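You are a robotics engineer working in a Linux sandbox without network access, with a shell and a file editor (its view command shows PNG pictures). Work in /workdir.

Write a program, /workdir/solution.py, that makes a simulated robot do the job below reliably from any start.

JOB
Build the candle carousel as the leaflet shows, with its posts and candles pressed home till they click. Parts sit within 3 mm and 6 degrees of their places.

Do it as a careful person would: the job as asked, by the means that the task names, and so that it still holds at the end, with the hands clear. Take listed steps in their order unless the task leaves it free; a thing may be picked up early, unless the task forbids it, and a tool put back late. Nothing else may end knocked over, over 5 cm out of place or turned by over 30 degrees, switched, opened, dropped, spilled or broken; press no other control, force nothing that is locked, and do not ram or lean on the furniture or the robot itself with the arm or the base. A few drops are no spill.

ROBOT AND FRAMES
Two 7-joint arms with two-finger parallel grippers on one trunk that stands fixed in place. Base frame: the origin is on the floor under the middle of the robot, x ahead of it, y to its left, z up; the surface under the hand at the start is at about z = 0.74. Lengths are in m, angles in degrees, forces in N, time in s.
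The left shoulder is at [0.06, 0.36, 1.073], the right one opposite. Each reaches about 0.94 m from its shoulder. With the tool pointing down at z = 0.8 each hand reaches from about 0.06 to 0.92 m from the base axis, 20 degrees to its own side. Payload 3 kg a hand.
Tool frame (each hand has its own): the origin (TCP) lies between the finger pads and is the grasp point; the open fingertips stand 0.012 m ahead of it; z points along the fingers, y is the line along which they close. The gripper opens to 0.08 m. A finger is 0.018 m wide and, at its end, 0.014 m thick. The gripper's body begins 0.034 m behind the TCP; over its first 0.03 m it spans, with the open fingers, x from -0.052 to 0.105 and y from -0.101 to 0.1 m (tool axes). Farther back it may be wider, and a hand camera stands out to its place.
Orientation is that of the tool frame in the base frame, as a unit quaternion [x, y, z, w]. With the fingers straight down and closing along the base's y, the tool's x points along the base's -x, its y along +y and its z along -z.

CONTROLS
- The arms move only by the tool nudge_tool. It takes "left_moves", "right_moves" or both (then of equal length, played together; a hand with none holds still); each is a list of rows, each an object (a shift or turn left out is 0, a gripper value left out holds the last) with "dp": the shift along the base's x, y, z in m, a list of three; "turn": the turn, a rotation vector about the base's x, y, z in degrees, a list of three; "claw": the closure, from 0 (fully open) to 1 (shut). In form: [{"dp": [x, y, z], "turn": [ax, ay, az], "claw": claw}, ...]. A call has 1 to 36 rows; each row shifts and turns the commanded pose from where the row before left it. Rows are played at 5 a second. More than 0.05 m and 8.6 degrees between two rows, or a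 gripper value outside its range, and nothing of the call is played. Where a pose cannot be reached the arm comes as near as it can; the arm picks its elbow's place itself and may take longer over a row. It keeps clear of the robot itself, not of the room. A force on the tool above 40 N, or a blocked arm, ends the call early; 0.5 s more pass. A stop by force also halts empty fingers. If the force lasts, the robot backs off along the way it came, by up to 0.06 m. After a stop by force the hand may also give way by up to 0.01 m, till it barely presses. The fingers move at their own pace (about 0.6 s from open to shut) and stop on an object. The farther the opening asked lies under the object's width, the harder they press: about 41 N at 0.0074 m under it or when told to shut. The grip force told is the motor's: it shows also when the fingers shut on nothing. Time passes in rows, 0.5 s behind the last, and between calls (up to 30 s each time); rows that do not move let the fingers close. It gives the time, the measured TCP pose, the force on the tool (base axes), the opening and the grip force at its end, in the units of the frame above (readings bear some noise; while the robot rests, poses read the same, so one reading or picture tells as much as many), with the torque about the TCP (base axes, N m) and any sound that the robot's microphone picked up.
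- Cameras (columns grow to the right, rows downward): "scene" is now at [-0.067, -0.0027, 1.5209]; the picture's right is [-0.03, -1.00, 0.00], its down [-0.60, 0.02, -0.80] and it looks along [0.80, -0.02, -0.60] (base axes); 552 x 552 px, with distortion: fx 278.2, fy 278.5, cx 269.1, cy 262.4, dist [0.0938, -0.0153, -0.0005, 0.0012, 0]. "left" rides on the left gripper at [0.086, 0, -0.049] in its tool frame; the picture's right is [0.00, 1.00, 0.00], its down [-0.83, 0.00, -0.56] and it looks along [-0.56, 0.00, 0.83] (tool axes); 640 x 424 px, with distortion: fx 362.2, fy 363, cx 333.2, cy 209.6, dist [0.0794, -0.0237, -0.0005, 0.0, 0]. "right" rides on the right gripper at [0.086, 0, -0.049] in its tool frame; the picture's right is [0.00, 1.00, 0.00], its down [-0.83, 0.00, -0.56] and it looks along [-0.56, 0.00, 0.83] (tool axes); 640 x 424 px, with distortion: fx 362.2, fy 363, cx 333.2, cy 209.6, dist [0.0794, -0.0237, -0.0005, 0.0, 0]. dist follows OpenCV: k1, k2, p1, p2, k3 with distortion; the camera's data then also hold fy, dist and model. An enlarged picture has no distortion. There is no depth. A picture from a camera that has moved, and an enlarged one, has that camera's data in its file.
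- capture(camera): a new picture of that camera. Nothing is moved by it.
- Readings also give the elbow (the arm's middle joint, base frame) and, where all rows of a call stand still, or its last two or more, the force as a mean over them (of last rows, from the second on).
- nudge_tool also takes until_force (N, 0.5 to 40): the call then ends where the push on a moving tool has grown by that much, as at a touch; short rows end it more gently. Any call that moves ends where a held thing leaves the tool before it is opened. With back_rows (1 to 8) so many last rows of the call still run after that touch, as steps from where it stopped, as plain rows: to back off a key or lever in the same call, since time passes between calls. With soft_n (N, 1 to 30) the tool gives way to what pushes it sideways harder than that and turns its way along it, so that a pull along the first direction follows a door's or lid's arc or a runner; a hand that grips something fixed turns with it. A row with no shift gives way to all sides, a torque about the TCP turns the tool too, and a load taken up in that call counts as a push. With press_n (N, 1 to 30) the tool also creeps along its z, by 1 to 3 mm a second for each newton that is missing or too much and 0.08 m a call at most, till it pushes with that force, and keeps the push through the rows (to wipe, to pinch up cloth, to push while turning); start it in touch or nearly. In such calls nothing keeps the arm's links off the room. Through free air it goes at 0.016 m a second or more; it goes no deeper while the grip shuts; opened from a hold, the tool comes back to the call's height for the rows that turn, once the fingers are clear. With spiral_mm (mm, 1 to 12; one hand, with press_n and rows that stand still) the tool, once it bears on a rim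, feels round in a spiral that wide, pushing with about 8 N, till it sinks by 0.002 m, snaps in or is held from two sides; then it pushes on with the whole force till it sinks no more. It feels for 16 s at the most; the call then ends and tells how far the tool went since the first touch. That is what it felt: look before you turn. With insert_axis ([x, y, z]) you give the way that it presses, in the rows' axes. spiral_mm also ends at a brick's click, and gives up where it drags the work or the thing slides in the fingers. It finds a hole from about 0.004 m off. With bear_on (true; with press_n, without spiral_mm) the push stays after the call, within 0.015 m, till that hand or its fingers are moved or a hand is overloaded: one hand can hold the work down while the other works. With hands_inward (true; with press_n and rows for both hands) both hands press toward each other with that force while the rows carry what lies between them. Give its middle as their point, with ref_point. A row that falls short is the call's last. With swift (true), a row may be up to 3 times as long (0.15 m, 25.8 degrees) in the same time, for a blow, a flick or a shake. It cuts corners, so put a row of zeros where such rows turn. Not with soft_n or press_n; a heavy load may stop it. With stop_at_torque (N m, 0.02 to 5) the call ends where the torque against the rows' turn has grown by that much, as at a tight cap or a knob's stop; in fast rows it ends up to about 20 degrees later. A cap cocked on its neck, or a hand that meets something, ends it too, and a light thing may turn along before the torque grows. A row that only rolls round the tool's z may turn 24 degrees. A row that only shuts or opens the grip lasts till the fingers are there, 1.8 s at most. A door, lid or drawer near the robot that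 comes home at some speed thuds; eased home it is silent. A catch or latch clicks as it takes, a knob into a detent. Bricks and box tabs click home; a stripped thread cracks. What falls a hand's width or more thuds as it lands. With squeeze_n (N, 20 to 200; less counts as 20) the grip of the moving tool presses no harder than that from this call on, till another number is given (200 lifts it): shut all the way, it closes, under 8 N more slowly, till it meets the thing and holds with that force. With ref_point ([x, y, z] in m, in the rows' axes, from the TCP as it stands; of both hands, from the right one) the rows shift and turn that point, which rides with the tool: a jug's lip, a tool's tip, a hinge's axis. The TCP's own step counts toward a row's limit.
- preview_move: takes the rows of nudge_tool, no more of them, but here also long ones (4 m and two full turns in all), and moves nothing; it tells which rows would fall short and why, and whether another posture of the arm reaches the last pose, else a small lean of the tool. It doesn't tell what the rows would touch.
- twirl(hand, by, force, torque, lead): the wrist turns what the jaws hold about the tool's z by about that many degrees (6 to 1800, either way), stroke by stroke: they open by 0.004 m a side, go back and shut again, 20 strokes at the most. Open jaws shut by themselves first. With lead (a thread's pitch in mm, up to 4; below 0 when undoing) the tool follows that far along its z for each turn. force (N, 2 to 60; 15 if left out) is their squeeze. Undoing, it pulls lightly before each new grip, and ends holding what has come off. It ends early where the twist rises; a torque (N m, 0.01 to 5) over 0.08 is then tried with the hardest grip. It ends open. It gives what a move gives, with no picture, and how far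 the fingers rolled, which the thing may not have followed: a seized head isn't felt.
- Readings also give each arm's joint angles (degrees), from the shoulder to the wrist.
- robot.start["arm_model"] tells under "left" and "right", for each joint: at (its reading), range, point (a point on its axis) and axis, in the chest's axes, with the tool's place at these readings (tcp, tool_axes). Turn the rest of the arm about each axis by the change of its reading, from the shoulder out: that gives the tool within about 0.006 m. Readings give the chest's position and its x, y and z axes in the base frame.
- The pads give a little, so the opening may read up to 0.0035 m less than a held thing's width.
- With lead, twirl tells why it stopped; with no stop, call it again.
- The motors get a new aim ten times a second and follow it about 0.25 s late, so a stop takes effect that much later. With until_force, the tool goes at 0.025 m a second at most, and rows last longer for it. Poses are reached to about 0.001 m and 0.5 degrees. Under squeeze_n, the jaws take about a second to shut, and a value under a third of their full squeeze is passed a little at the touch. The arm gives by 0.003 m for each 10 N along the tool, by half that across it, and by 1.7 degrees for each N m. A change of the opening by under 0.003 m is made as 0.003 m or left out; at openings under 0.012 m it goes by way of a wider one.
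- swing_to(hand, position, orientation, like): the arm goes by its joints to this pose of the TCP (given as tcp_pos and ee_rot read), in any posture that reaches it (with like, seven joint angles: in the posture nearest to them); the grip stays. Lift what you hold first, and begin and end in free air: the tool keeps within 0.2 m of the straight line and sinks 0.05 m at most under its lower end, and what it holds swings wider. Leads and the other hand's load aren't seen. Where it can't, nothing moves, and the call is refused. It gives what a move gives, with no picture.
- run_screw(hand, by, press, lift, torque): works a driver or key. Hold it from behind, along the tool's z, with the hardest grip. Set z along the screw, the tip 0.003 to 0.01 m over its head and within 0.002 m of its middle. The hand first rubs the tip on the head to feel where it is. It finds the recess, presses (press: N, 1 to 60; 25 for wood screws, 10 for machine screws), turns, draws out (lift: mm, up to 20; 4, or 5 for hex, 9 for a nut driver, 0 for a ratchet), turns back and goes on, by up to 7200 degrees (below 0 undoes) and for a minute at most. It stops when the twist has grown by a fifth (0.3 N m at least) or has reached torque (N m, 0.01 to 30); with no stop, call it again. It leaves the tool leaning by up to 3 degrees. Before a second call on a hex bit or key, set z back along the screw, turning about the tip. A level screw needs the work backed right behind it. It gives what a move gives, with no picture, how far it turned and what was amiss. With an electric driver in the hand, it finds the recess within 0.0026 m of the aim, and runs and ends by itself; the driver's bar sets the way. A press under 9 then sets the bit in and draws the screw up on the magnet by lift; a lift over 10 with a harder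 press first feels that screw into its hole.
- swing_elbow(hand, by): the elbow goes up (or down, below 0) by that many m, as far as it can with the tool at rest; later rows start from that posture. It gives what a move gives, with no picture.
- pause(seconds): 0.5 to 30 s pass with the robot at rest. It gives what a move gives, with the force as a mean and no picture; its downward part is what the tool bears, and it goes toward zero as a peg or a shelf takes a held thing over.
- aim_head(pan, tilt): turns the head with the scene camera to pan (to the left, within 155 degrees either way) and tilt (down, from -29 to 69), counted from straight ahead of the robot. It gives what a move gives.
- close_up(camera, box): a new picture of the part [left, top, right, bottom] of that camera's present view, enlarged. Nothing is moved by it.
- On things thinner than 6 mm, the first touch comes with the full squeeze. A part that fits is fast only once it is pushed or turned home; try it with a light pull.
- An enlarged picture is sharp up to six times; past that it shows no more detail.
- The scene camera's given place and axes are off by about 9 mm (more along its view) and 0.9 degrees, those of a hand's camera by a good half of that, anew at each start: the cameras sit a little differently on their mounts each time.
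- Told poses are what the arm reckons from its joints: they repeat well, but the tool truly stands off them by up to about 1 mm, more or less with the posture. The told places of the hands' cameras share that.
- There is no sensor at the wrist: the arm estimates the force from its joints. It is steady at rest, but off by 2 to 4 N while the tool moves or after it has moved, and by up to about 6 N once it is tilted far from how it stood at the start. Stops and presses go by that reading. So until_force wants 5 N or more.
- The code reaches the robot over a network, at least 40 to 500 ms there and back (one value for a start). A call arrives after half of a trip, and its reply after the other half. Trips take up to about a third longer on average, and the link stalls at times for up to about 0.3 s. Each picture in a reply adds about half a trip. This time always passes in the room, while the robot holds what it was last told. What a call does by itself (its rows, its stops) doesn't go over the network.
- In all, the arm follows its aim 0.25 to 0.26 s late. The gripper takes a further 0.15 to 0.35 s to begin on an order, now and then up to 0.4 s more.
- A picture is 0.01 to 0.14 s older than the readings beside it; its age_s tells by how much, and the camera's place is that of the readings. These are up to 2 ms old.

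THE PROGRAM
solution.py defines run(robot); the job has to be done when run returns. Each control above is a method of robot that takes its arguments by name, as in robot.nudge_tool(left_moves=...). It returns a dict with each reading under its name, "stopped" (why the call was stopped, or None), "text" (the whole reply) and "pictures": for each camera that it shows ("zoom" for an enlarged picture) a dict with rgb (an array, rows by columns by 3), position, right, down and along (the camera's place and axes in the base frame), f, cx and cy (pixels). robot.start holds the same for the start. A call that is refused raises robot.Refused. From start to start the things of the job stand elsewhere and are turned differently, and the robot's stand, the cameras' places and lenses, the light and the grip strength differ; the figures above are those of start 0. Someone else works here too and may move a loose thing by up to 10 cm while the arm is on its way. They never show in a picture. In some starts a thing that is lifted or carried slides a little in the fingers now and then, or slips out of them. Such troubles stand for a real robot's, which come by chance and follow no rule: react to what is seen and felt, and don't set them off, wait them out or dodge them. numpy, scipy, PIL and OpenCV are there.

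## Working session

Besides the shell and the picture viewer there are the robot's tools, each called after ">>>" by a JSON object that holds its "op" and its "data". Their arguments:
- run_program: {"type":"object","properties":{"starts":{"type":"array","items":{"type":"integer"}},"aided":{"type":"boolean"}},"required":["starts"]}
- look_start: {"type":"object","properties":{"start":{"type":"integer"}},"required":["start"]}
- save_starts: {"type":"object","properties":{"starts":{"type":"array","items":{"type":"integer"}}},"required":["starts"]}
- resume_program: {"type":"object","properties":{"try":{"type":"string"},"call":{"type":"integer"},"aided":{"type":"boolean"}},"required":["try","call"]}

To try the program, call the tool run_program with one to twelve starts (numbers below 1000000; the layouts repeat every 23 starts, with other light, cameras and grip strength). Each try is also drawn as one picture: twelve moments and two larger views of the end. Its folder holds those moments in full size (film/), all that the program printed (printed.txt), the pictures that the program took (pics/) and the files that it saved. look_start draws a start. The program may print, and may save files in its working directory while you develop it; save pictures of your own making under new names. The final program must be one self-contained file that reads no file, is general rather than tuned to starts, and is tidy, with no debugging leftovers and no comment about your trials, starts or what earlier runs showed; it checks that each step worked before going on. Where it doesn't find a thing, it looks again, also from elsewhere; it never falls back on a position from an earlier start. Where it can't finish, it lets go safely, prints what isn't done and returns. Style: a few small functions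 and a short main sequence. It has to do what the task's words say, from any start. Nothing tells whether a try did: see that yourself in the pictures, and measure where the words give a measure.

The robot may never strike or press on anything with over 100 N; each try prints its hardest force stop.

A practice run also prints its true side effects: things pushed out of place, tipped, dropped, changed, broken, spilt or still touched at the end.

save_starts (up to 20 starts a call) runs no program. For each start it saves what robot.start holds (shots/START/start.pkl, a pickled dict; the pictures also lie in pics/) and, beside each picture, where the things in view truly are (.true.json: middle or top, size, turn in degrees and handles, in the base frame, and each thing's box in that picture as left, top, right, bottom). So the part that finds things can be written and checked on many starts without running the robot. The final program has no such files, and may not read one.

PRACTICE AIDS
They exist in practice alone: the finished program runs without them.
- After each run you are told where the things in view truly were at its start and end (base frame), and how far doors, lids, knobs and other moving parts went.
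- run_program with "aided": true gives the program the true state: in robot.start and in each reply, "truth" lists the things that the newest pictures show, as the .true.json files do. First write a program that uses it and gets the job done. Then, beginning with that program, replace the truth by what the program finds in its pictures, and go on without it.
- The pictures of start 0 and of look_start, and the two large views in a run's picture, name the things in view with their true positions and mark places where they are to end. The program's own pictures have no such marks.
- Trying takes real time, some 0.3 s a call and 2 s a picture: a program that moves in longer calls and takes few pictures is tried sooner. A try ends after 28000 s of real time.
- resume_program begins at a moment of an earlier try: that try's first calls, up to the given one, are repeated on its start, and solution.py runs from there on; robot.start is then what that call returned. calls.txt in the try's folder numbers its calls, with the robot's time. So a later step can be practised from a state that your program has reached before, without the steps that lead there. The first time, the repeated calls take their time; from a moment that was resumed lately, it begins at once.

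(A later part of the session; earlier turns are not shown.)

```bash
cd /workdir; cat src/a_*.py src/b_*.py
```

```text
"""Builds the candle carousel in the order of its leaflet.

The parts are found by fitting their outlines to the hand cameras' pictures. Over its seat, a held
part and the work are measured in the same picture; the part is then lowered by feel and checked.
"""
import itertools
from contextlib import suppress
from dataclasses import dataclass
from operator import itemgetter

import cv2
import numpy as np
from numpy.linalg import inv, norm
from scipy.optimize import least_squares
from scipy.spatial import KDTree
from scipy.spatial.distance import cdist
from scipy.spatial.transform import Rotation

MM = 0.001
TABLE = 0.74
MAT = TABLE + 6 * MM
TABLE_AREA = (0.38, 1.0), (-0.62, 0.70)
CAMERA = 0.086, 0, -0.049     # its place in the tool frame
FOREARM = 0.07                # its radius
first = itemgetter(0)


class Trouble(Exception):
    """A step did not go as it should."""


class OutOfReach(Trouble):
    """An arm fell short of its aim."""


# ---------------------------------------------------------------- poses (4 x 4 matrices)

def frame(position=(0, 0, 0), rotation=np.eye(3)):
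    pose = np.eye(4)
    pose[:3, :3], pose[:3, 3] = rotation, position
    return pose


def turned(axis, degrees):
    return frame(rotation=Rotation.from_euler(axis, degrees, degrees=True).as_matrix())


def twist(step):
    return frame(step[:3], Rotation.from_rotvec(step[3:]).as_matrix())


def raised(pose, height):
    return frame((0, 0, height)) @ pose


def at_height(pose, z):
    return raised(pose, z - pose[2, 3])


def apply(pose, points):
    return np.asarray(points, float) @ pose[:3, :3].T + pose[:3, 3]


def apart(a, b):
    return norm(a[:3, 3] - b[:3, 3])


def unit(vector):
    return vector / norm(vector)


def lean(a, b=np.eye(4)):
    """The angle between the z axes of two poses, in degrees."""
    return np.degrees(np.arccos(np.clip(a[:3, 2] @ b[:3, 2], -1, 1)))


def spin(pose):
    """How far a pose is turned about z, in degrees."""
    return np.degrees(np.arctan2(-pose[0, 1], pose[1, 1]))


def wrapped(degrees, period=360):
    return (degrees + period / 2) % period - period / 2


def nearest_twin(pose, other, period):
    """pose, turned about its z by whole periods (0: by any angle) till it is most like other."""
    angle = spin(inv(pose) @ other)
    return pose @ turned("z", angle - wrapped(angle, period) if period else angle)


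def unrolled(pose):
    """A lying pose, rolled about its z till its x points down."""
    return frame(pose[:3, 3]) @ turned("z", np.degrees(np.arctan2(pose[1, 2], pose[0, 2]))) @ turned("y", lean(pose))


def tool_attitude(yaw, pitch):
    """Fingers down, then swung forward by pitch; at yaw 0 the camera is on the robot's side."""
    return turned("z", yaw) @ turned("y", 180 - pitch)


def around(radius, count, start=0):
    angles = np.radians(start + np.arange(count) * 360 / count)
    return radius * np.c_[np.cos(angles), np.sin(angles)]


def grid(*axes):
    return np.array(list(itertools.product(*axes)))


# ---------------------------------------------------------------- shapes

def spread(rows, counts):
    """Each row repeated count times, with evenly spaced shares between 0 and 1."""
    counts = np.ceil(counts).astype(int)
    index = np.repeat(np.arange(len(rows)), counts)
    rank = np.arange(len(index)) - np.repeat(np.cumsum(counts) - counts, counts)
    return rows[index], (rank + 0.5) / counts[index]


def box(x, y, z, pose=np.eye(4)):
    """A box from its spans in mm, as (pose of its middle, half sizes)."""
    low, high = np.array([x, y, z]).T * MM
    return pose @ frame((low + high) / 2), abs(high - low) / 2


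SOFT = "no visible rim"


class Shape:
    """Turned profiles (x, y, [(radius, z), ...]), further rims and straight edges in mm, and boxes."""

    def __init__(self, lathes=(), rims=(), lines=(), boxes=()):
        cones = [(x, y, *a[:2], *b[:2]) for x, y, profile in lathes
                 for a, b in zip(profile, profile[1:]) if b[1] > a[1]]
        rims = [(x, y, *a) for x, y, profile in lathes for a in profile if SOFT not in a] + list(rims)
        self.cones = np.reshape(cones, (-1, 6)) * MM
        self.rims = np.reshape(rims, (-1, 4)) * MM
        self.lines = np.reshape(lines, (-1, 2, 3)) * MM
        self.boxes = [(inv(pose), half) for pose, half in boxes]
        lattice = grid(np.linspace(-1, 1, 5), np.linspace(-1, 1, 5), (-1, 1))
        self.cloud = np.vstack([self.fixed_edges(5 * MM)[0], self.skin(5 * MM)]
                               + [apply(pose, lattice * half) for pose, half in boxes])
        self.radius, self.height = self.cones[:, 2].max(initial=0), self.cones[:, 5].max(initial=0)

    def skin(self, spacing):
        cones, share = spread(self.cones, (self.cones[:, 5] - self.cones[:, 3]) / spacing)
        levels = np.c_[cones[:, :2], cones[:, 2:4] + share[:, None] * (cones[:, 4:] - cones[:, 2:4])]
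        return self.circles(levels, spacing)[0]

    @staticmethod
    def circles(rims, spacing):
        rims, share = spread(rims, np.clip(2 * np.pi * rims[:, 2] / spacing, 10, 140))
        x, y, r, z = rims.T
        c, s = np.cos(2 * np.pi * share), np.sin(2 * np.pi * share)
        return np.c_[x + r * c, y + r * s, z], np.c_[-s, c, 0 * c]

    def fixed_edges(self, spacing):
        points, along = self.circles(self.rims, spacing)
        lines, share = spread(self.lines, norm(self.lines[:, 1] - self.lines[:, 0], axis=1) / spacing)
        way = lines[:, 1] - lines[:, 0]
        return (np.vstack([points, lines[:, 0] + share[:, None] * way]),
                np.vstack([along, way / norm(way, axis=1)[:, None]]))

    def edges(self, eye, spacing):
        """Points on the edges that show from eye, and their directions, counterclockwise round the body."""
        edges = [self.fixed_edges(spacing)]
        cones, share = spread(self.cones, (self.cones[:, 5] - self.cones[:, 3]) / spacing / 1.5)
        x, y, r0, z0, r1, z1 = cones.T
        slope, r, z = (r1 - r0) / (z1 - z0), r0 + share * (r1 - r0), z0 + share * (z1 - z0)
        graze = (r0 + slope * (eye[2] - z0)) / np.hypot(eye[0] - x, eye[1] - y)
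        real = abs(graze) < 1
        for side in (-1, 1):
            angle = np.arctan2(eye[1] - y, eye[0] - x) + side * np.arccos(np.clip(graze, -1, 1))
            c, s = np.cos(angle), np.sin(angle)
            edges.append((np.c_[x + r * c, y + r * s, z][real], side * np.c_[slope * c, slope * s, 1 + 0 * c][real]))
        points, along = (np.vstack(column) for column in zip(*edges))
        shown = ~self.hides(points, eye, -0.12 * MM)
        return points[shown], along[shown]

    def hides(self, points, eye, grow):
        """Which points lie behind the shape, swollen by grow, as seen from eye."""
        x, y, r0, z0, r1, z1 = self.cones.T
        px, py, pz = points.T[:, :, None]
        dx, dy, dz = (eye - points + 1e-9).T[:, :, None]
        ends = np.array([z0 - grow - pz, z1 + grow - pz]) / dz
        near, far = np.maximum(ends.min(0), 0), np.minimum(ends.max(0), 1)
        slope = (r1 - r0) / (z1 - z0)
        r, dr = r0 + grow + slope * (pz - z0), slope * dz
        a = dx * dx + dy * dy - dr * dr
        b = (px - x) * dx + (py - y) * dy - r * dr
        c = (px - x) ** 2 + (py - y) ** 2 - r * r
        deepest = np.min([(a * t + 2 * b) * t + c for t in (near, far, np.clip(-b / a, near, far))], axis=0)
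        hidden = ((far > near) & (deepest < 0)).any(1)
        for to_box, half in self.boxes:
            start = apply(to_box, points)
            ends = np.array([-half - grow - start, half + grow - start]) / (apply(to_box, eye) - start + 1e-9)
            hidden |= np.maximum(ends.min(0).max(1), 0) < np.minimum(ends.max(0).min(1), 1)
        return hidden

    def lowest(self, pose):
        return apply(pose, self.cloud)[:, 2].min()

    def lying(self):
        """The pose in which it comes to rest on its side: with its centre of mass as low as can be."""
        poses = [turned("y", tilt) @ frame((0, 0, -0.4 * self.height)) for tilt in np.arange(80, 110, 0.5)]
        pose = max(poses, key=self.lowest)
        return raised(pose, -self.lowest(pose))

    def distance(self, points):
        """The least distance from the points to the shape's boxes."""
        gaps = [np.maximum(abs(apply(to_box, points)) - half, 0) for to_box, half in self.boxes]
        return np.sqrt(min((gap * gap).sum(1).min(initial=1) for gap in gaps))


def fingers(opening):
    spans = [side * (opening / MM / 2 + np.array([0, 14, 7, 27])) for side in (-1, 1)]
    return [piece for y in spans for piece in (box((-9, 9), y[:2], (-10, 12)), box((-11, 11), y[2:], (-34, -10)))]


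def hand_shape(opening):
    """The gripper with its camera and wrist, in the tool frame."""
    return Shape(boxes=fingers(opening) + [
        box((-21, 21), (-104, 104), (-70, -34)), box((-27, 27), (-104, 104), (-135, -70)),
        box((-52, -21), (-18, 18), (-90, -50)), box((76, 117), (-17, 17), (-92, -62)),
        box((93, 108), (-17, 17), (-62, -52)), box((27, 76), (-6, 6), (-110, -78)),
        box((-48, 70), (-70, 70), (-260, -112))])


# ---------------------------------------------------------------- the kit

@dataclass(eq=False)
class Kind:
    name: str
    shape: Shape
    colours: tuple        # the first is the most telling
    count: int = 1
    fold: int = 0         # turns that leave it the same; 0: any
    grip: float = 0       # height of the grasp over its foot
    width: float = 0      # its thickness there
    mouths: tuple = ()    # its heights over its seat where it meets a hole or a pin
    sunk: float = 0       # how much of it its stand may hide
    stand: Shape = None   # what keeps it upright on the mat
    clicks: bool = False
    topples: bool = False


def base_shape():
    disc = [(104, 0, SOFT), (106, 4, SOFT), (106, 16, SOFT), (103, 20)]
    pin = [(8, 20), (8, 24), (2.9, 24, SOFT), (2.9, 35, SOFT), (2, 36, SOFT)]
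    cup = [(15, 22, SOFT), (16, 23), (10.5, 23, SOFT), (10.5, 37)]
    dowel = [(3.9, 20, SOFT), (3.9, 32.8), (2.7, 34, SOFT)]
    return Shape([(0, 0, disc), (0, 0, pin)] + [(x, y, cup) for x, y in around(86, 4)]
                 + [(x, y, dowel) for x, y in around(66, 4, 45)])


def turntable_shape():
    peg = [(2.9, 6, SOFT), (2.9, 13), (2, 14, SOFT)]
    return Shape([(0, 0, [(46, 0), (46, 6), (11, 6), (11, 30)])] + [(x, y, peg) for x, y in around(31, 3)],
                 rims=[(0, 0, 3.5, 30)])


def cross_shape():
    arms = [turned("z", yaw) for yaw in range(0, 360, 90)]
    sides = [(56, 6.8, 9.1), (14, 6.8, 9.1)], [(14, -6.8, 9.1), (56, -6.8, 9.1)]
    return Shape([(0, 0, [(14, 0, SOFT), (14, 24)])] + [(x, y, [(11, 0), (11, 10)]) for x, y in around(66, 4)],
                 lines=[apply(arm, side) for arm in arms for side in sides],
                 boxes=[box((12, 57), (-6.6, 6.6), (0, 9), arm) for arm in arms])


def wheel_shape():
    spokes = [turned("z", yaw) for yaw in range(0, 360, 45)]
    sides = [(88, 15.3, 18.1), (20, 5.6, 13)], [(20, -5.6, 9.1), (88, -15.3, 4)]
    blade = frame((0, 0, 10.5 * MM)) @ turned("x", 25)
    return Shape([(0, 0, [(16, 0, SOFT), (16, 22), (12, 22, SOFT), (12, 40), (6, 46)])],
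                 lines=[apply(spoke, side) for spoke in spokes for side in sides],
                 boxes=[box(x, (-y, y), (-0.3, 0.3), spoke @ blade) for spoke in spokes
                        for x, y in (((16, 45), 5), ((45, 70), 9.5), ((70, 102), 13.5))])


def turned_shape(*profile):
    return Shape([(0, 0, profile)])


BASE = Kind("base", base_shape(), ("brown", "brass", "wood"), fold=4, grip=37 * MM, width=21 * MM)
TURNTABLE = Kind("turntable", turntable_shape(), ("wood", "brown"), fold=3,
                 grip=28 * MM, width=22 * MM, mouths=(12 * MM,))
FIR = Kind("fir", turned_shape((11, 0, SOFT), (11, 10, SOFT), (13, 11.3), (8.2, 24, SOFT), (10.6, 25.3),
                               (6.3, 36.5, SOFT), (7.6, 38.6), (1, 55, SOFT)),
           ("green",), count=2, grip=32 * MM, width=21 * MM, mouths=(8 * MM,), topples=True)
SNOWMAN = Kind("snowman", turned_shape((11, 0), (11, 12, SOFT), (12.1, 16.6, SOFT), (12.1, 22.3, SOFT), (8.4, 29),
                                       (8.4, 32), (8.7, 34.3, SOFT), (8.7, 39, SOFT), (7, 43, SOFT), (9, 43),
                                       (9, 45), (6, 45, SOFT), (6, 54)),
               ("grey", "red"), grip=25 * MM, width=24 * MM, mouths=(8 * MM,), topples=True)
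POST = Kind("post", turned_shape((10.5, 0), (10.5, 16), (8, 16, SOFT), (8, 20, SOFT), (9.1, 22.8), (8, 25, SOFT),
                                 (8, 99, SOFT), (10.5, 99), (10.5, 105), (3.9, 105), (3.9, 115), (2, 117, SOFT)),
            ("wood",), count=4, grip=88 * MM, width=16 * MM, mouths=(14 * MM,),
            stand=turned_shape((4, 0), (4, 14)), clicks=True, topples=True)
CROSS = Kind("cross", cross_shape(), ("brown",), fold=4, grip=24 * MM, width=28 * MM, mouths=(12 * MM,))
SPINDLE = Kind("spindle", turned_shape((1.8, 0), (2.9, 2), (2.9, 116, SOFT), (8, 116), (8, 132),
                                       (2.9, 132, SOFT), (2.9, 148.8), (1.8, 150, SOFT)),
               ("brass", "wood"), grip=130 * MM, width=16 * MM, mouths=(113 * MM, 18 * MM),
               sunk=25 * MM, stand=turned_shape((10, 0), (10, 24)), topples=True)
CANDLE = Kind("candle", turned_shape((5, 0), (7, 2), (7, 64), (2, 70, SOFT), (0.6, 70, SOFT), (0.6, 76, SOFT)),
              ("red",), count=4, grip=56 * MM, width=14 * MM, mouths=(14 * MM,),
              sunk=18 * MM, stand=turned_shape((13, 0), (13, 18)), clicks=True, topples=True)
WHEEL = Kind("vane wheel", wheel_shape(), ("wood", "brown"), fold=8, grip=37 * MM, width=24 * MM, mouths=(18 * MM,))
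KIT = BASE, TURNTABLE, WHEEL, CROSS, POST, CANDLE, FIR, SPINDLE, SNOWMAN


class Part:
    """A part whose pose is kept relative to what carries it: another part, a hand or nothing."""

    def __init__(self, kind, pose):
        self.kind, self.shape = kind, kind.shape
        self.carrier, self.local = None, pose
        self.taken_from = self.gripped = None

    @property
    def pose(self):
        return self.local if self.carrier is None else self.carrier.pose @ self.local

    @pose.setter
    def pose(self, pose):
        self.local = pose if self.carrier is None else inv(self.carrier.pose) @ pose

    @property
    def middle(self):
        return apply(self.pose, (0, 0, self.shape.height / 2))

    @property
    def fallen(self):
        return lean(self.pose) > 45

    def pass_to(self, carrier):
        pose = self.pose
        self.carrier = carrier
        self.pose = pose


# ---------------------------------------------------------------- seeing

SEEN = 0.4                # the least agreement at which a part counts as seen


def colour_masks(rgb, white):
    red, green, blue = np.log(cv2.GaussianBlur(rgb.astype(np.float32), (0, 0), 1) + 4).transpose(2, 0, 1)
    a, b = red - green - white[0], green - blue - white[1]
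    return {"wood": (a > 0.08) & (a < 0.33) & (b > a + 0.03) & (b < 0.65),
            "brown": (a > 0.32) & (a < 0.8) & (b > 0.15) & (b < 0.7),
            "brass": (a > 0.1) & (b > 0.6),
            "green": (a < -0.15) & (b > 0.15),
            "red": (a > 0.7) & (b < 0.4),
            "grey": (abs(a) < 0.13) & (abs(b) < 0.11)}


def white_point(rgb):
    """The colour cast of a picture that shows much of the pale table."""
    red, green, blue = np.log(cv2.GaussianBlur(rgb.astype(np.float32), (0, 0), 2) + 4).transpose(2, 0, 1)
    casts = np.dstack([red - green, green - blue])
    pale = (abs(casts - (0, 0.07)) < 0.17).all(2) & (green > np.median(green))
    return np.median(casts[pale], axis=0) if pale.any() else np.zeros(2)


class View:
    """A picture with its camera's pose and lens, and the hand that shows in it."""

    def __init__(self, picture, pose, white, hand):
        self.pose, self.hand = pose, hand
        self.lens = picture["f"], picture.get("fy", picture["f"]), picture["cx"], picture["cy"]
        self.distortion = picture.get("dist", [0] * 5)
        self.size = np.array(picture["rgb"].shape[1::-1])
        self.image = cv2.GaussianBlur(picture["rgb"].astype(np.float32), (0, 0), 0.7)
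        self.masks = colour_masks(picture["rgb"], white)

    def pixels(self, points):
        p = apply(inv(self.pose), points)
        x, y = np.clip(p[..., :2] / np.maximum(p[..., 2:], MM), -1.5, 1.5).T
        k1, k2, p1, p2, k3 = self.distortion
        q = x * x + y * y
        gain = 1 + q * (k1 + q * (k2 + q * k3))
        fx, fy, cx, cy = self.lens
        return np.array([cx + fx * (x * gain + 2 * p1 * x * y + p2 * (q + 2 * x * x)),
                         cy + fy * (y * gain + p1 * (q + 2 * y * y) + 2 * p2 * x * y)]).T

    def inside(self, uv):
        return ((uv > 3) & (uv < self.size - 4)).all(-1)

    def lookup(self, image, uv):
        u, v = np.clip(np.round(uv), 0, self.size - 1).astype(int).T
        return image[v, u].T

    def tint(self, colours):
        """Where one of the colours is at most three pixels away."""
        mask = np.any([self.masks[colour] for colour in colours], axis=0).astype(np.uint8)
        return cv2.dilate(mask, np.ones((7, 7), np.uint8))

    def shows(self, points, screens):
        """Which points lie in the picture and behind none of the screens."""
        shown = self.inside(self.pixels(points))
        for screen in [self.hand, *screens]:
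            back = inv(screen.pose)
            shown[shown] = ~screen.shape.hides(apply(back, points[shown]), apply(back, self.pose[:3, 3]), MM)
        return shown

    def outline(self, part, scene, move=np.eye(4), spacing=1.5 * MM):
        """The visible edge points of a part, their pixels and normals, and their share of all."""
        pose = move @ part.pose
        points, along = part.shape.edges(apply(inv(pose), self.pose[:3, 3]), spacing)
        if part.carrier is None and not part.fallen:
            points, along = (column[points[:, 2] >= part.kind.sunk] for column in (points, along))
        points, along = apply(pose, points), along @ pose[:3, :3].T
        shown = self.shows(points, [other for other in scene if other is not part])
        uv = self.pixels(points[shown])
        tangent = self.pixels((points + 1e-4 * along)[shown]) - uv
        normal = tangent[:, ::-1] * (1, -1) / (norm(tangent, axis=1)[:, None] + 1e-12)
        return points[shown], uv, normal, shown.mean()

    def edges_near(self, uv, normal, reach):
        """Offset and clearness (0 to 1) of the best colour step along each normal, within reach pixels."""
        t = np.arange(-reach - 1, reach + 1.01, 0.5)
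        line = uv[:, None] + t[:, None] * normal[:, None]
        aside = normal[:, None, ::-1] * (1, -1)
        profile = np.mean([cv2.remap(self.image, (line + k * aside).astype(np.float32), None, cv2.INTER_CUBIC,
                                     borderMode=cv2.BORDER_REPLICATE) for k in (-1, 0, 1)], axis=0)
        slope = norm(profile[:, 2:] - profile[:, :-2], axis=2) / np.sqrt(profile.mean((1, 2)) + 8)[:, None]
        a, b, c, t = slope[:, :-2], slope[:, 1:-1], slope[:, 2:], t[2:-2]
        merit = ((b >= a) & (b > c)) * np.minimum(b, 1 + b / 10) * np.exp(-(t / reach) ** 2)
        best = np.arange(len(uv)), merit.argmax(1)
        a, b, c, found = a[best], b[best], c[best], merit[best] > 0
        offset = t[best[1]] + found * 0.25 * (a - c) / np.minimum(a - 2 * b + c, -1e-6)
        return offset, found * np.clip((b - 0.2) / 0.5, 0, 1)

    def edge_maps(self, colours, scene):
        """For eight directions, how much each pixel lies near such an edge of these colours that is not the scene's."""
        gx, gy = (cv2.Sobel(self.image, -1, dx, 1 - dx) / 8 for dx in (1, 0))
        whole, tint, maps = (gx * gx + gy * gy).sum(2) + 1e-3, self.tint(colours), []
        for part in scene:
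            for u, v in self.outline(part, scene)[1]:
                cv2.circle(tint, (round(u), round(v)), 2, 0, -1)
        for c, s in around(1, 16)[:8]:
            energy = ((c * gx + s * gy) ** 2).sum(2)
            clear = np.clip(np.sqrt(energy / (self.image.mean(2) + 8)) / 0.7 - 0.3, 0, 1)
            response = (clear * (energy / whole) ** 3 * tint).astype(np.float32)
            maps.append(cv2.GaussianBlur(cv2.dilate(response, np.ones((3, 3))), (0, 0), 1))
        return np.array(maps)


def agreement(views, members, scene):
    """The share of the parts' visible outline that the pictures bear out; 0 if too little shows.

    Edges of a rare direction count more, so that the ends of a slim part matter beside its sides.
    """
    marks, weights = [0], [1e-6]
    for view, part in itertools.product(views, members):
        _, uv, normal, share = view.outline(part, scene)
        if share > 0.2:
            offset, clear = view.edges_near(uv, normal, 2)
            offset -= np.clip(np.median(offset), -0.7, 0.7)
            tint, direction = view.lookup(view.tint(part.kind.colours), uv), octant(normal)
            marks.extend(clear * tint * np.exp(-(offset / 1.3) ** 2))
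            weights.extend(np.bincount(direction)[direction] ** -0.7)
    return np.average(marks, weights=weights)


def plausible(views, part, scene):
    """Whether the pictures show enough of a part, and most of that has its colours."""
    points = apply(part.pose, part.shape.cloud[part.shape.cloud[:, 2] >= part.kind.sunk])
    tinted = np.concatenate([view.lookup(view.tint(part.kind.colours), view.pixels(points[view.shows(points, scene)]))
                             for view in views])
    return len(tinted) > 0.7 * len(points) and tinted.mean() > 0.62


def octant(normals):
    return np.round(np.arctan2(normals[:, 1], normals[:, 0]) / np.pi * 8).astype(int) % 8


def fit(views, members, scene, pivot, freedom, reaches=(10, 8, 6, 4, 3, 2, 2, 2)):
    """Moves the first of the members, which carries the rest, till their outlines lie on the pictures' edges.

    freedom: the likely size of that move along and about the axes of pivot, in mm and degrees.
    A seventh unknown lets the outlines swell, so that a blurred width is not taken for a distance.
    """
    scale = np.r_[np.multiply(freedom[:3], MM), np.radians(freedom[3:])]
    state = np.zeros(7)

    def move(values):
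        return pivot @ twist(values[:6] * scale) @ inv(pivot)

    for reach in reaches:
        matrix, pull = np.eye(7), -state
        probes = [move(state + 1e-3 * axis) @ inv(move(state)) for axis in np.eye(7)[:6]]
        for view, part in itertools.product(views, members):
            points, uv, normal, _ = view.outline(part, scene, move(state))
            if len(uv):
                offset, clear = view.edges_near(uv + state[6] * normal, normal, reach)
                weight = clear / (1 + (3 * offset / reach) ** 2) / reach ** 2
                slopes = [((view.pixels(apply(probe, points)) - uv) * normal).sum(1) * 1e3 for probe in probes]
                slopes = np.array(slopes + [np.ones(len(uv))])
                matrix, pull = matrix + slopes * weight @ slopes.T, pull + slopes @ (weight * offset)
        state = state + np.linalg.solve(matrix, pull)
    members[0].pose = move(state) @ members[0].pose


def best_fit(views, members, scene, starts, pivot, freedom):
    """Fits from one start after another till the pictures agree well, and tells how well.

    The first start is the likeliest: another has to beat it clearly.
    """
    part, fits = members[0], []
    for part.pose in starts:
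        fit(views, members, scene, pivot(), freedom)
        mark = agreement(views, members, scene)
        fits.append((mark + (0 if fits else 0.1), mark, part.pose))
        if fits[-1][0] > 0.72:
            break
    _, mark, part.pose = max(fits, key=first)
    return mark


def fit_resting(views, part, scene, rise=2, doubt=0):
    """Measures a part that rests within doubt of where it is believed to; tells how well the pictures agree."""
    pose, tilt = part.pose, 3
    if not (part.kind in (SPINDLE, WHEEL) or lean(pose) > 4):
        pose, tilt = frame(pose[:3, 3]) @ turned("z", spin(pose)), 0.3
    shifts = sorted(grid(*[np.arange(-doubt, doubt + MM, 4 * MM)] * 2, [0]), key=norm)
    mark = best_fit(views, [part], scene, [frame(shift) @ pose for shift in shifts],
                    lambda: frame(part.middle), (4, 4, rise, tilt, tilt, 8))
    if part.fallen:
        part.pose = unrolled(part.pose)
    return mark


def lies_reversed(view, candle):
    """Whether a fallen candle is pointed where its foot is believed to be, and blunt at its other end."""
    across, along = np.arange(-8, 8.1, 0.5), np.arange(-12, 85, 0.5)
    red = view.lookup(view.masks["red"], view.pixels(apply(candle.pose, grid([0], across, along) * MM)))
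    widths = red.reshape(len(across), -1).sum(0) / 2
    widths = widths[widths > 1.5]
    return len(widths) > 100 and widths[:8].mean() < 9 and widths[-8:].mean() > 10


def attitudes(kind, fallen):
    """Poses in which a part may rest on a surface, with its middle over the origin."""
    if fallen:
        lying = kind.shape.lying()
        return [turned("z", yaw) @ lying for yaw in range(0, 360, 8)]
    if kind.fold:
        return [turned("z", yaw) for yaw in np.arange(0, 360 / kind.fold, 12 if kind is TURNTABLE else 4.5)]
    return [np.eye(4)]


def search(view, kind, level, area=TABLE_AREA, fallen=False, scene=()):
    """Parts of a kind that may rest at this level within an area, judged roughly, the likeliest first."""
    cell, maps, ways, rough = 0.04, view.edge_maps(kind.colours, scene), attitudes(kind, fallen), []
    shifts = grid(*[np.linspace(-cell / 2, cell / 2, 19)] * 2)
    for x, y in grid(*(np.arange(low, high + cell / 2, cell) for low, high in area)):
        about = view.pixels(np.c_[shifts * 1.5 + (x, y), np.full(len(shifts), level + 0.015 + kind.sunk)])
        if not view.lookup(view.masks[kind.colours[0]], about[view.inside(about)]).any():
            continue
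        for attitude in ways:
            part = Part(kind, frame((x, y, level)) @ attitude)
            points, uv, normal, share = view.outline(part, [], spacing=4 * MM)
            if share < 0.5:
                continue
            slopes = np.stack([view.pixels(points + MM * axis) - uv for axis in np.eye(3)[:2]], 1) / MM
            u, v = np.clip(np.round(uv[:, None] + shifts @ slopes), 0, view.size - 1).astype(int).T
            marks = maps[octant(normal), v, u].mean(1)
            part.pose = frame((*shifts[marks.argmax()], 0)) @ part.pose
            rough.append((marks.max(), part))
    chosen = []
    for _, part in sorted(rough, key=first, reverse=True):
        if len(chosen) < 4 + 3 * kind.count and all(apart(part.pose, other.pose) > 0.012 for other in chosen):
            chosen.append(part)
    return chosen


def strays(view, views, kind, area, scene):
    """Parts that may have dropped anywhere and anyhow, each fitted at several heights along its line of sight."""
    for fallen in {False, kind.topples}:
        for part in search(view, kind, MAT + 8 * MM, area, fallen, scene)[:3]:
            sight, middle = view.pose[:3, 3] - part.middle, frame((0, 0, kind.shape.height / 2))
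            starts = [frame(sight / sight[2] * rise * MM) @ part.pose @ middle @ turned("y", prop) @ inv(middle)
                      for prop, rise in grid((0, 20, -20) if fallen else [0], (-9, 0, 9, 18, 27))]
            best_fit(views, [part], scene, starts, lambda: frame(part.middle), (4, 4, 5, 8, 8, 8))
            yield part


def sight_base(view, expected):
    """The best fit of the base in one picture, near an expected pose: its mark, pose and outline points."""
    guesses = search(view, BASE, TABLE, [(at - 0.02, at + 0.02) for at in expected[:2, 3]])
    fits = []
    for pose in [expected] + [nearest_twin(guess.pose, expected, 90) for guess in guesses]:
        seen = Part(BASE, pose)
        fit([view], [seen], [], pose, (8, 8, 8, 2, 2, 4))
        fits.append((agreement([view], [seen], []), seen.pose, view.outline(seen, [])[0][::10]))
    return max(fits, key=first)


def solve_mount(views, believed):
    """The correction of a camera's pose, and the pose of the base, that make all its pictures agree."""
    level = frame((*believed[:2, 3], TABLE)) @ turned("z", spin(believed))
    likely = np.r_[[6 * MM] * 3, [0.015] * 3, 0.02, 0.02, MM, 0.002, 0.002, 0.1]

    def expected(view, values):
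        return view.pose @ inv(view.pose @ twist(values[:6])) @ level @ twist(values[6:])

    def misfit(values):
        errors = [(view.pixels(apply(expected(view, values) @ inv(pose), points)) - view.pixels(points)).ravel()
                  * 4 / np.sqrt(len(points)) for view, _, pose, points in sightings]
        return np.concatenate([values / likely, *errors])

    values = np.zeros(12)
    for _ in range(2):
        sightings = [(view, *sight_base(view, expected(view, values))) for view in views]
        enough = max([0.55] + [0.8 * mark for _, mark, *_ in sightings])
        sightings = [sighting for sighting in sightings if sighting[1] > enough]
        if len(sightings) < 3:
            raise Trouble("a hand's camera does not see the base well")
        values = least_squares(misfit, values, x_scale=0.01).x
    return twist(values[:6]), level @ twist(values[6:])
```

```bash
cd /workdir; cat src/c_*.py src/d_*.py
```

```text
# ---------------------------------------------------------------- a hand

def rows_along(poses):
    return [{"dp": (b - a)[:3, 3].tolist(),
             "turn": Rotation.from_matrix(b[:3, :3] @ a[:3, :3].T).as_rotvec(degrees=True).tolist()}
            for a, b in zip(poses, poses[1:])]


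@dataclass
class Body:
    shape: Shape
    pose: np.ndarray


class Hand:
    """One arm with its gripper and its camera."""

    def __init__(self, robot, name):
        self.robot, self.name, self.side = robot, name, 1 if name == "left" else -1
        self.rest = frame((0.30, 0.66 * self.side, 1.10)) @ tool_attitude(0, 0)
        self.showing = frame((0.55, 0.08 * self.side, 1.0)) @ tool_attitude(0, 0)
        self.posture = robot.start[f"{name}_joint angles"]
        self.white = white_point(robot.start["pictures"][name]["rgb"])
        self.shoulder = np.array([0.06, 0.36 * self.side, 1.073])
        self.mount, self.clicked, self.mishaps = np.eye(4), False, []
        self.read(robot.start)

    def read(self, reply):
        position, attitude, joints, self.opening = (reply[f"{self.name}_{reading}"] for reading in
                                                    ("tcp_pos", "ee_rot", "joint angles", "gripper_width"))
        self.pose = frame(position, Rotation.from_quat(attitude).as_matrix())
        self.twisted = max(abs(joints[0]), abs(joints[2])) > 75
        self.clicked |= any(line.startswith("heard") and "snap" in line for line in reply["text"].splitlines())

    def play(self, rows, **options):
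        """Plays rows, and tells whether they ran to their end."""
        for begin in range(0, len(rows), 36):
            reply = self.robot.nudge_tool(**{f"{self.name}_moves": rows[begin:begin + 36]}, **options)
            self.read(reply)
            if reply["stopped"]:
                return False
        return True

    def path(self, start, end, stride=0.035, step=7.5):
        """Poses from start to end; the hand turns the way round that its wrist allows."""
        yaw, turn = spin(start), wrapped(spin(end) - spin(start))
        if abs(turn) > 45:
            rolled = self.roll(end) - self.roll(start)
            turn = rolled + wrapped(turn - rolled)
        tilts = [(turned("z", -spin(pose)) @ pose)[:3, :3] for pose in (start, end)]
        swing = Rotation.from_matrix(tilts[1] @ tilts[0].T).as_rotvec()
        rows = 1 + int(max(apart(start, end) / stride, np.hypot(turn, np.degrees(norm(swing))) / step))
        return [frame(start[:3, 3] + share * (end - start)[:3, 3]) @ turned("z", yaw + share * turn)
                @ frame(rotation=Rotation.from_rotvec(share * swing).as_matrix() @ tilts[0])
                for share in np.linspace(0, 1, rows + 1)]

    def can_follow(self, stops):
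        """Whether the robot's preview finds every pose on the way through these stops in reach."""
        poses = [self.pose]
        for stop in stops:
            poses += self.path(poses[-1], stop, stride=0.25, step=30)[1:]
        with suppress(self.robot.Refused):
            return "fall short" not in self.robot.preview_move(**{f"{self.name}_moves": rows_along(poses)})["text"]
        return False

    def move(self, target, stride=0.035, **options):
        return self.play(rows_along(self.path(self.pose, target, stride)), **options)

    def go(self, target, **options):
        """Moves through free air, and makes sure that the hand got there."""
        for _ in range(3):
            stopped = not self.move(target, **options)
            if apart(self.pose, target) < 3 * MM and lean(self.pose, target) < 2:
                return
            if stopped:
                raise Trouble(f"the {self.name} hand was stopped on its way")
        raise OutOfReach(f"the {self.name} hand does not reach its aim")

    def park(self):
        """Goes up and aside, where the other arm has no business, and untwists the shoulder."""
        self.move(at_height(self.pose, max(self.pose[2, 3], 1.08)))
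        self.move(self.rest)
        with suppress(self.robot.Refused):
            self.read(self.robot.swing_to(hand=self.name, position=self.rest[:3, 3].tolist(),
                                          orientation=[0, 1, 0, 0], like=self.posture))
        self.go(self.rest)

    def set_opening(self, width):
        self.play([{"claw": 1 - width / 0.08}])

    def holds(self, part):
        return part.carrier is self and self.opening > 3 * MM

    def look(self):
        self.play([{}] * 2)
        picture = self.robot.capture(camera=self.name)["pictures"][self.name]
        axes = Rotation.from_matrix(np.c_[picture["right"], picture["down"], picture["along"]]).as_matrix()
        camera = frame(apply(self.pose, CAMERA), axes) @ self.mount
        return View(picture, camera, self.white, Body(Shape(boxes=fingers(self.opening)), self.pose))

    def wrist(self, pose):
        """For a tool pose, with the elbow up: the way from shoulder to wrist, and the forearm's direction."""
        tool, offset = pose[:3, 2], 0
        for _ in range(4):
            x, y, z = arm = apply(pose, (0, 0, -0.207)) - offset - self.shoulder
            length, level = norm(arm), np.hypot(x, y)
            dip = np.arccos(min((length ** 2 + 0.0476) / (0.786 * length), 1)) + 0.212 - np.arctan2(z, level)
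            forearm = np.array([x / level * np.cos(dip), y / level * np.cos(dip), -np.sin(dip)])
            offset = 0.088 * unit(forearm - forearm @ tool * tool)
        return arm, forearm

    def balls(self, pose):
        """The middles of balls that enclose the wrist and the forearm near it, wherever the elbow is."""
        arm = self.wrist(pose)[0]
        back, across = -unit(arm), unit(np.array([-arm[1], arm[0], 0]))
        return self.shoulder + arm + grid((0, 0.06, 0.12), (0, -0.06, 0.06)) @ [back, across]

    def roll(self, pose):
        """How far the last joint stands from the middle of its range, counted like the tool's yaw."""
        x, y, _ = self.wrist(pose)[1] @ pose[:3, :3]
        return wrapped(45 * self.side - np.degrees(np.arctan2(y, -x)))

    def strain(self, pose):
        """A cost that grows as a tool pose nears the arm's limits or earlier mishaps; endless out of reach."""
        arm, forearm = self.wrist(pose)
        bend, tilt = np.degrees(np.arccos(forearm @ pose[:3, 2])), 180 - lean(pose)
        across = max(0.6 - self.side * pose[1, 3], 0)
        repeats = sum(norm((pose - bad)[:2, 3]) < 0.03 and norm((pose - bad)[:3, :3]) < 0.6 for bad in self.mishaps)
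        if norm(arm) > 0.712 or bend < 8 or tilt > 60 or across > 1.02 or repeats > 2:
            return np.inf
        roll = abs(self.roll(pose))
        return np.inf if roll > 133 else ((max(norm(arm) - 0.62, 0) / 0.05) ** 3 + (max(35 - bend, 0) / 12) ** 2
                                          + (roll / 110) ** 6 + (tilt / 20) ** 2 + 2 * across ** 2 + 3 * repeats)

    def calibrate(self, base):
        """Learns how the camera really sits on the hand, from pictures of the base from several sides."""
        views, homeward = [], unit((self.shoulder - base.middle) * (1, 1, 0))
        for yaw, pitch in (65, 5), (45, -15), (25, 25), (-5, -12), (-45, 20), (-75, -10), (-105, 5):
            facing = frame(base.middle) @ tool_attitude(yaw * self.side, pitch) @ frame((0.03, 0, -0.22))
            poses = [frame(homeward * back) @ facing for back in np.arange(0, 0.17, 0.02)]
            for pose in [pose for pose in poses if self.strain(pose) < 7][:1]:
                self.go(pose)
                views.append(self.look())
        correction, base.pose = solve_mount(views, base.pose)
        self.mount = self.mount @ correction


# ---------------------------------------------------------------- the work place

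LOOKOUTS = [              # x, y to the hand's own side, z, yaw to that side, pitch; one list for each round
    [(0.50, 0.14, 1.05, 0, 0), (0.50, 0.36, 1.05, 0, 0)],
    [(0.58, 0.04, 1.10, 30, -10), (0.58, 0.40, 1.08, -45, -10)],
    [(0.42, 0.08, 1.16, 0, -12), (0.66, 0.26, 1.08, -85, -15)]]


class Bench:
    """The two hands and all that is known of the parts."""

    def __init__(self, robot):
        self.hands = Hand(robot, "left"), Hand(robot, "right")
        self.parts, self.stands, self.area = [], [], TABLE_AREA

    def all_of(self, *kinds):
        return [part for part in self.parts if part.kind in kinds]

    def loose(self, *kinds):
        return [part for part in self.all_of(*kinds) if part.carrier is None]

    def unbuilt(self, kind):
        return kind.count - sum(isinstance(part.carrier, Part) for part in self.all_of(kind))

    def missing(self):
        return [kind for kind in KIT if len(self.all_of(kind)) < kind.count]

    @property
    def base(self):
        return self.all_of(BASE)[0]

    def cloud(self, but=None):
        """Points on everything that stands on the table."""
        bodies = [part for part in self.parts if part is not but and part.carrier not in self.hands] + self.stands
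        return np.vstack([np.zeros((0, 3))] + [apply(body.pose, body.shape.cloud) for body in bodies])

    def free_places(self, part, cloud):
        """Poses among the stands where a part, turned about the upright, would rest clear of the cloud."""
        homes, things = np.array([stand.pose[:2, 3] for stand in self.stands]), KDTree(cloud[:, :2])
        for x, y, yaw in grid(*map(np.arange, homes.min(0), homes.max(0), (0.04, 0.04)), range(0, 360, 30)):
            pose = frame((x, y, MAT)) @ turned("z", yaw) @ part.pose
            if apart(pose, self.base.pose) > 0.12 and things.query(apply(pose, part.shape.cloud[::4])[:, :2])[0].min() > 0.015:
                yield pose

    def other(self, hand):
        return self.hands[hand is self.hands[0]]

    def make_way(self, hand):
        other = self.other(hand)
        if apart(other.pose, other.rest) > 0.02:
            other.park()

    def safe_height(self, hand, target):
        """The height at which the hand and its load get to above target, clear of all that stands about."""
        def cells(points):
            return tuple(np.clip((points[:, :2] + 1) * 100, 0, 249).astype(int).T)

        cloud, skyline = self.cloud(), np.full((250, 250), MAT + 0.025)
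        np.maximum.at(skyline, cells(cloud), cloud[:, 2])
        loads = [apply(part.local, part.shape.cloud[::3]) for part in self.parts if part.carrier is hand]
        skyline = cv2.dilate(skyline, np.ones((9, 9) if loads else (29, 29)))
        body = np.vstack([hand_shape(hand.opening).cloud] + loads)
        swept = np.vstack([points for pose in hand.path(at_height(hand.pose, 1), at_height(target, 1), 0.015)
                           for points in (apply(pose, body), hand.balls(pose) - (0, 0, FOREARM))]) - (0, 0, 1)
        return max((skyline[cells(swept)] - swept[:, 2]).max() + 0.025, target[2, 3])

    def travel(self, hand, target):
        """Up, and across to above target; an arm that falls short gets there from its resting posture."""
        def cross_over():
            height = self.safe_height(hand, target)
            if height > hand.pose[2, 3] + MM:
                hand.go(at_height(hand.pose, height))
            hand.go(at_height(target, height))

        self.make_way(hand)
        try:
            cross_over()
        except OutOfReach:
            hand.park()
            cross_over()

    def overview(self, lookouts):
        views = []
        middle = self.base.pose[1, 3] if self.parts else 0
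        for hand, (x, y, z, yaw, pitch) in itertools.product(self.hands, lookouts):
            pose = frame((x, middle + y * hand.side, z)) @ tool_attitude(yaw * hand.side, pitch)
            self.travel(hand, pose)
            hand.go(pose)
            views.append(hand.look())
        return views

    def find_base(self):
        """Finds the base, and calibrates both hand cameras on it."""
        for lookouts in LOOKOUTS:
            sightings = [(fit_resting([view], part, [], rise=8), part) for view in self.overview(lookouts[:1])
                         for part in search(view, BASE, TABLE)[:3]]
            mark, base = max(sightings, key=first, default=(0, None))
            if mark > 0.55:
                self.parts.append(base)
                for hand in self.hands:
                    self.travel(hand, hand.pose)
                    hand.calibrate(base)
                return
        raise Trouble("the base is nowhere to be seen")

    def locate_work(self, views):
        """Measures the base with all that is built on it; looks for it if it has been moved."""
        base, believed = self.base, self.base.pose
        rigid = [base] + [part for part in self.all_of(POST, CROSS, CANDLE) if part.carrier is base]
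        if max(view.outline(part, self.parts)[3] for view in views for part in rigid) < 0.25:
            return
        area = [(at - 0.12, at + 0.12) for at in believed[:2, 3]]
        guesses = (part.pose for view in views for part in search(view, BASE, TABLE, area))
        starts = (nearest_twin(guess, believed, 90) for guess in itertools.chain([believed], guesses))
        if best_fit(views, rigid, self.parts, starts, lambda: base.pose, (4, 4, 1, 0.2, 0.2, 4)) < 0.5:
            base.pose = believed
            raise Trouble("the base is not where it was")
        for turntable in self.all_of(TURNTABLE):
            if turntable.carrier is base:
                riders = [part for part in self.parts if part.carrier is turntable]
                fit(views, [turntable] + riders, self.parts, turntable.pose, (0.3, 0.3, 0.3, 0.3, 0.3, 15))

    def survey(self, hints=()):
        """Looks the table over till every part is accounted for; returns the pictures."""
        views, guesses = [], list(hints)
        for lookouts, enough in zip(LOOKOUTS, (0.55, 0.48, SEEN)):
            fresh = self.overview(lookouts)
            views += fresh
            self.locate_work(views)
            for part in self.loose(*KIT[1:]):
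                if fit_resting(views, part, self.parts, doubt=4 * MM) < enough:
                    self.parts.remove(part)
                    guesses.append(part)
            guesses += [part for kind in self.missing() for view in fresh
                        for part in search(view, kind, MAT, self.area, scene=self.parts)]
            self.admit(guesses, views, 0.6)
            guesses += [part for kind in self.missing() for view in fresh
                        for part in strays(view, views, kind, self.area, self.parts)]
            self.admit(guesses, views, enough)
            if not self.missing():
                self.note_stands()
                return views
        raise Trouble(f"a {self.missing()[0].name} is nowhere to be seen")

    def note_stands(self):
        """Notes, once, the stands that stay behind on the mats, and the area round them where parts may end up."""
        if not self.stands:
            self.stands = [Body(part.kind.stand, part.pose) for part in self.parts if part.kind.stand]
            spots = np.array([stand.pose[:2, 3] for stand in self.stands])
            self.area = np.c_[spots.min(0) - 0.12, spots.max(0) + 0.12]

    def admit(self, guesses, views, enough):
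        """Takes for the missing parts those guesses that the pictures bear out best."""
        sightings = [(fit_resting(views, part, self.parts, rise=5), part) for part in guesses
                     if part.kind in self.missing()]
        for mark, part in sorted(sightings, key=first, reverse=True):
            alone = all(norm(part.middle - other.middle) > (0.025 if other.kind is part.kind else 0.016)
                        for other in self.parts)
            buried = norm((part.middle - self.base.middle)[:2]) < 0.1 and part.shape.lowest(part.pose) < TABLE + 0.015
            wanted = mark > enough and part.kind in self.missing()
            if wanted and alone and not buried and plausible(views, part, self.parts):
                self.parts.append(part)
```

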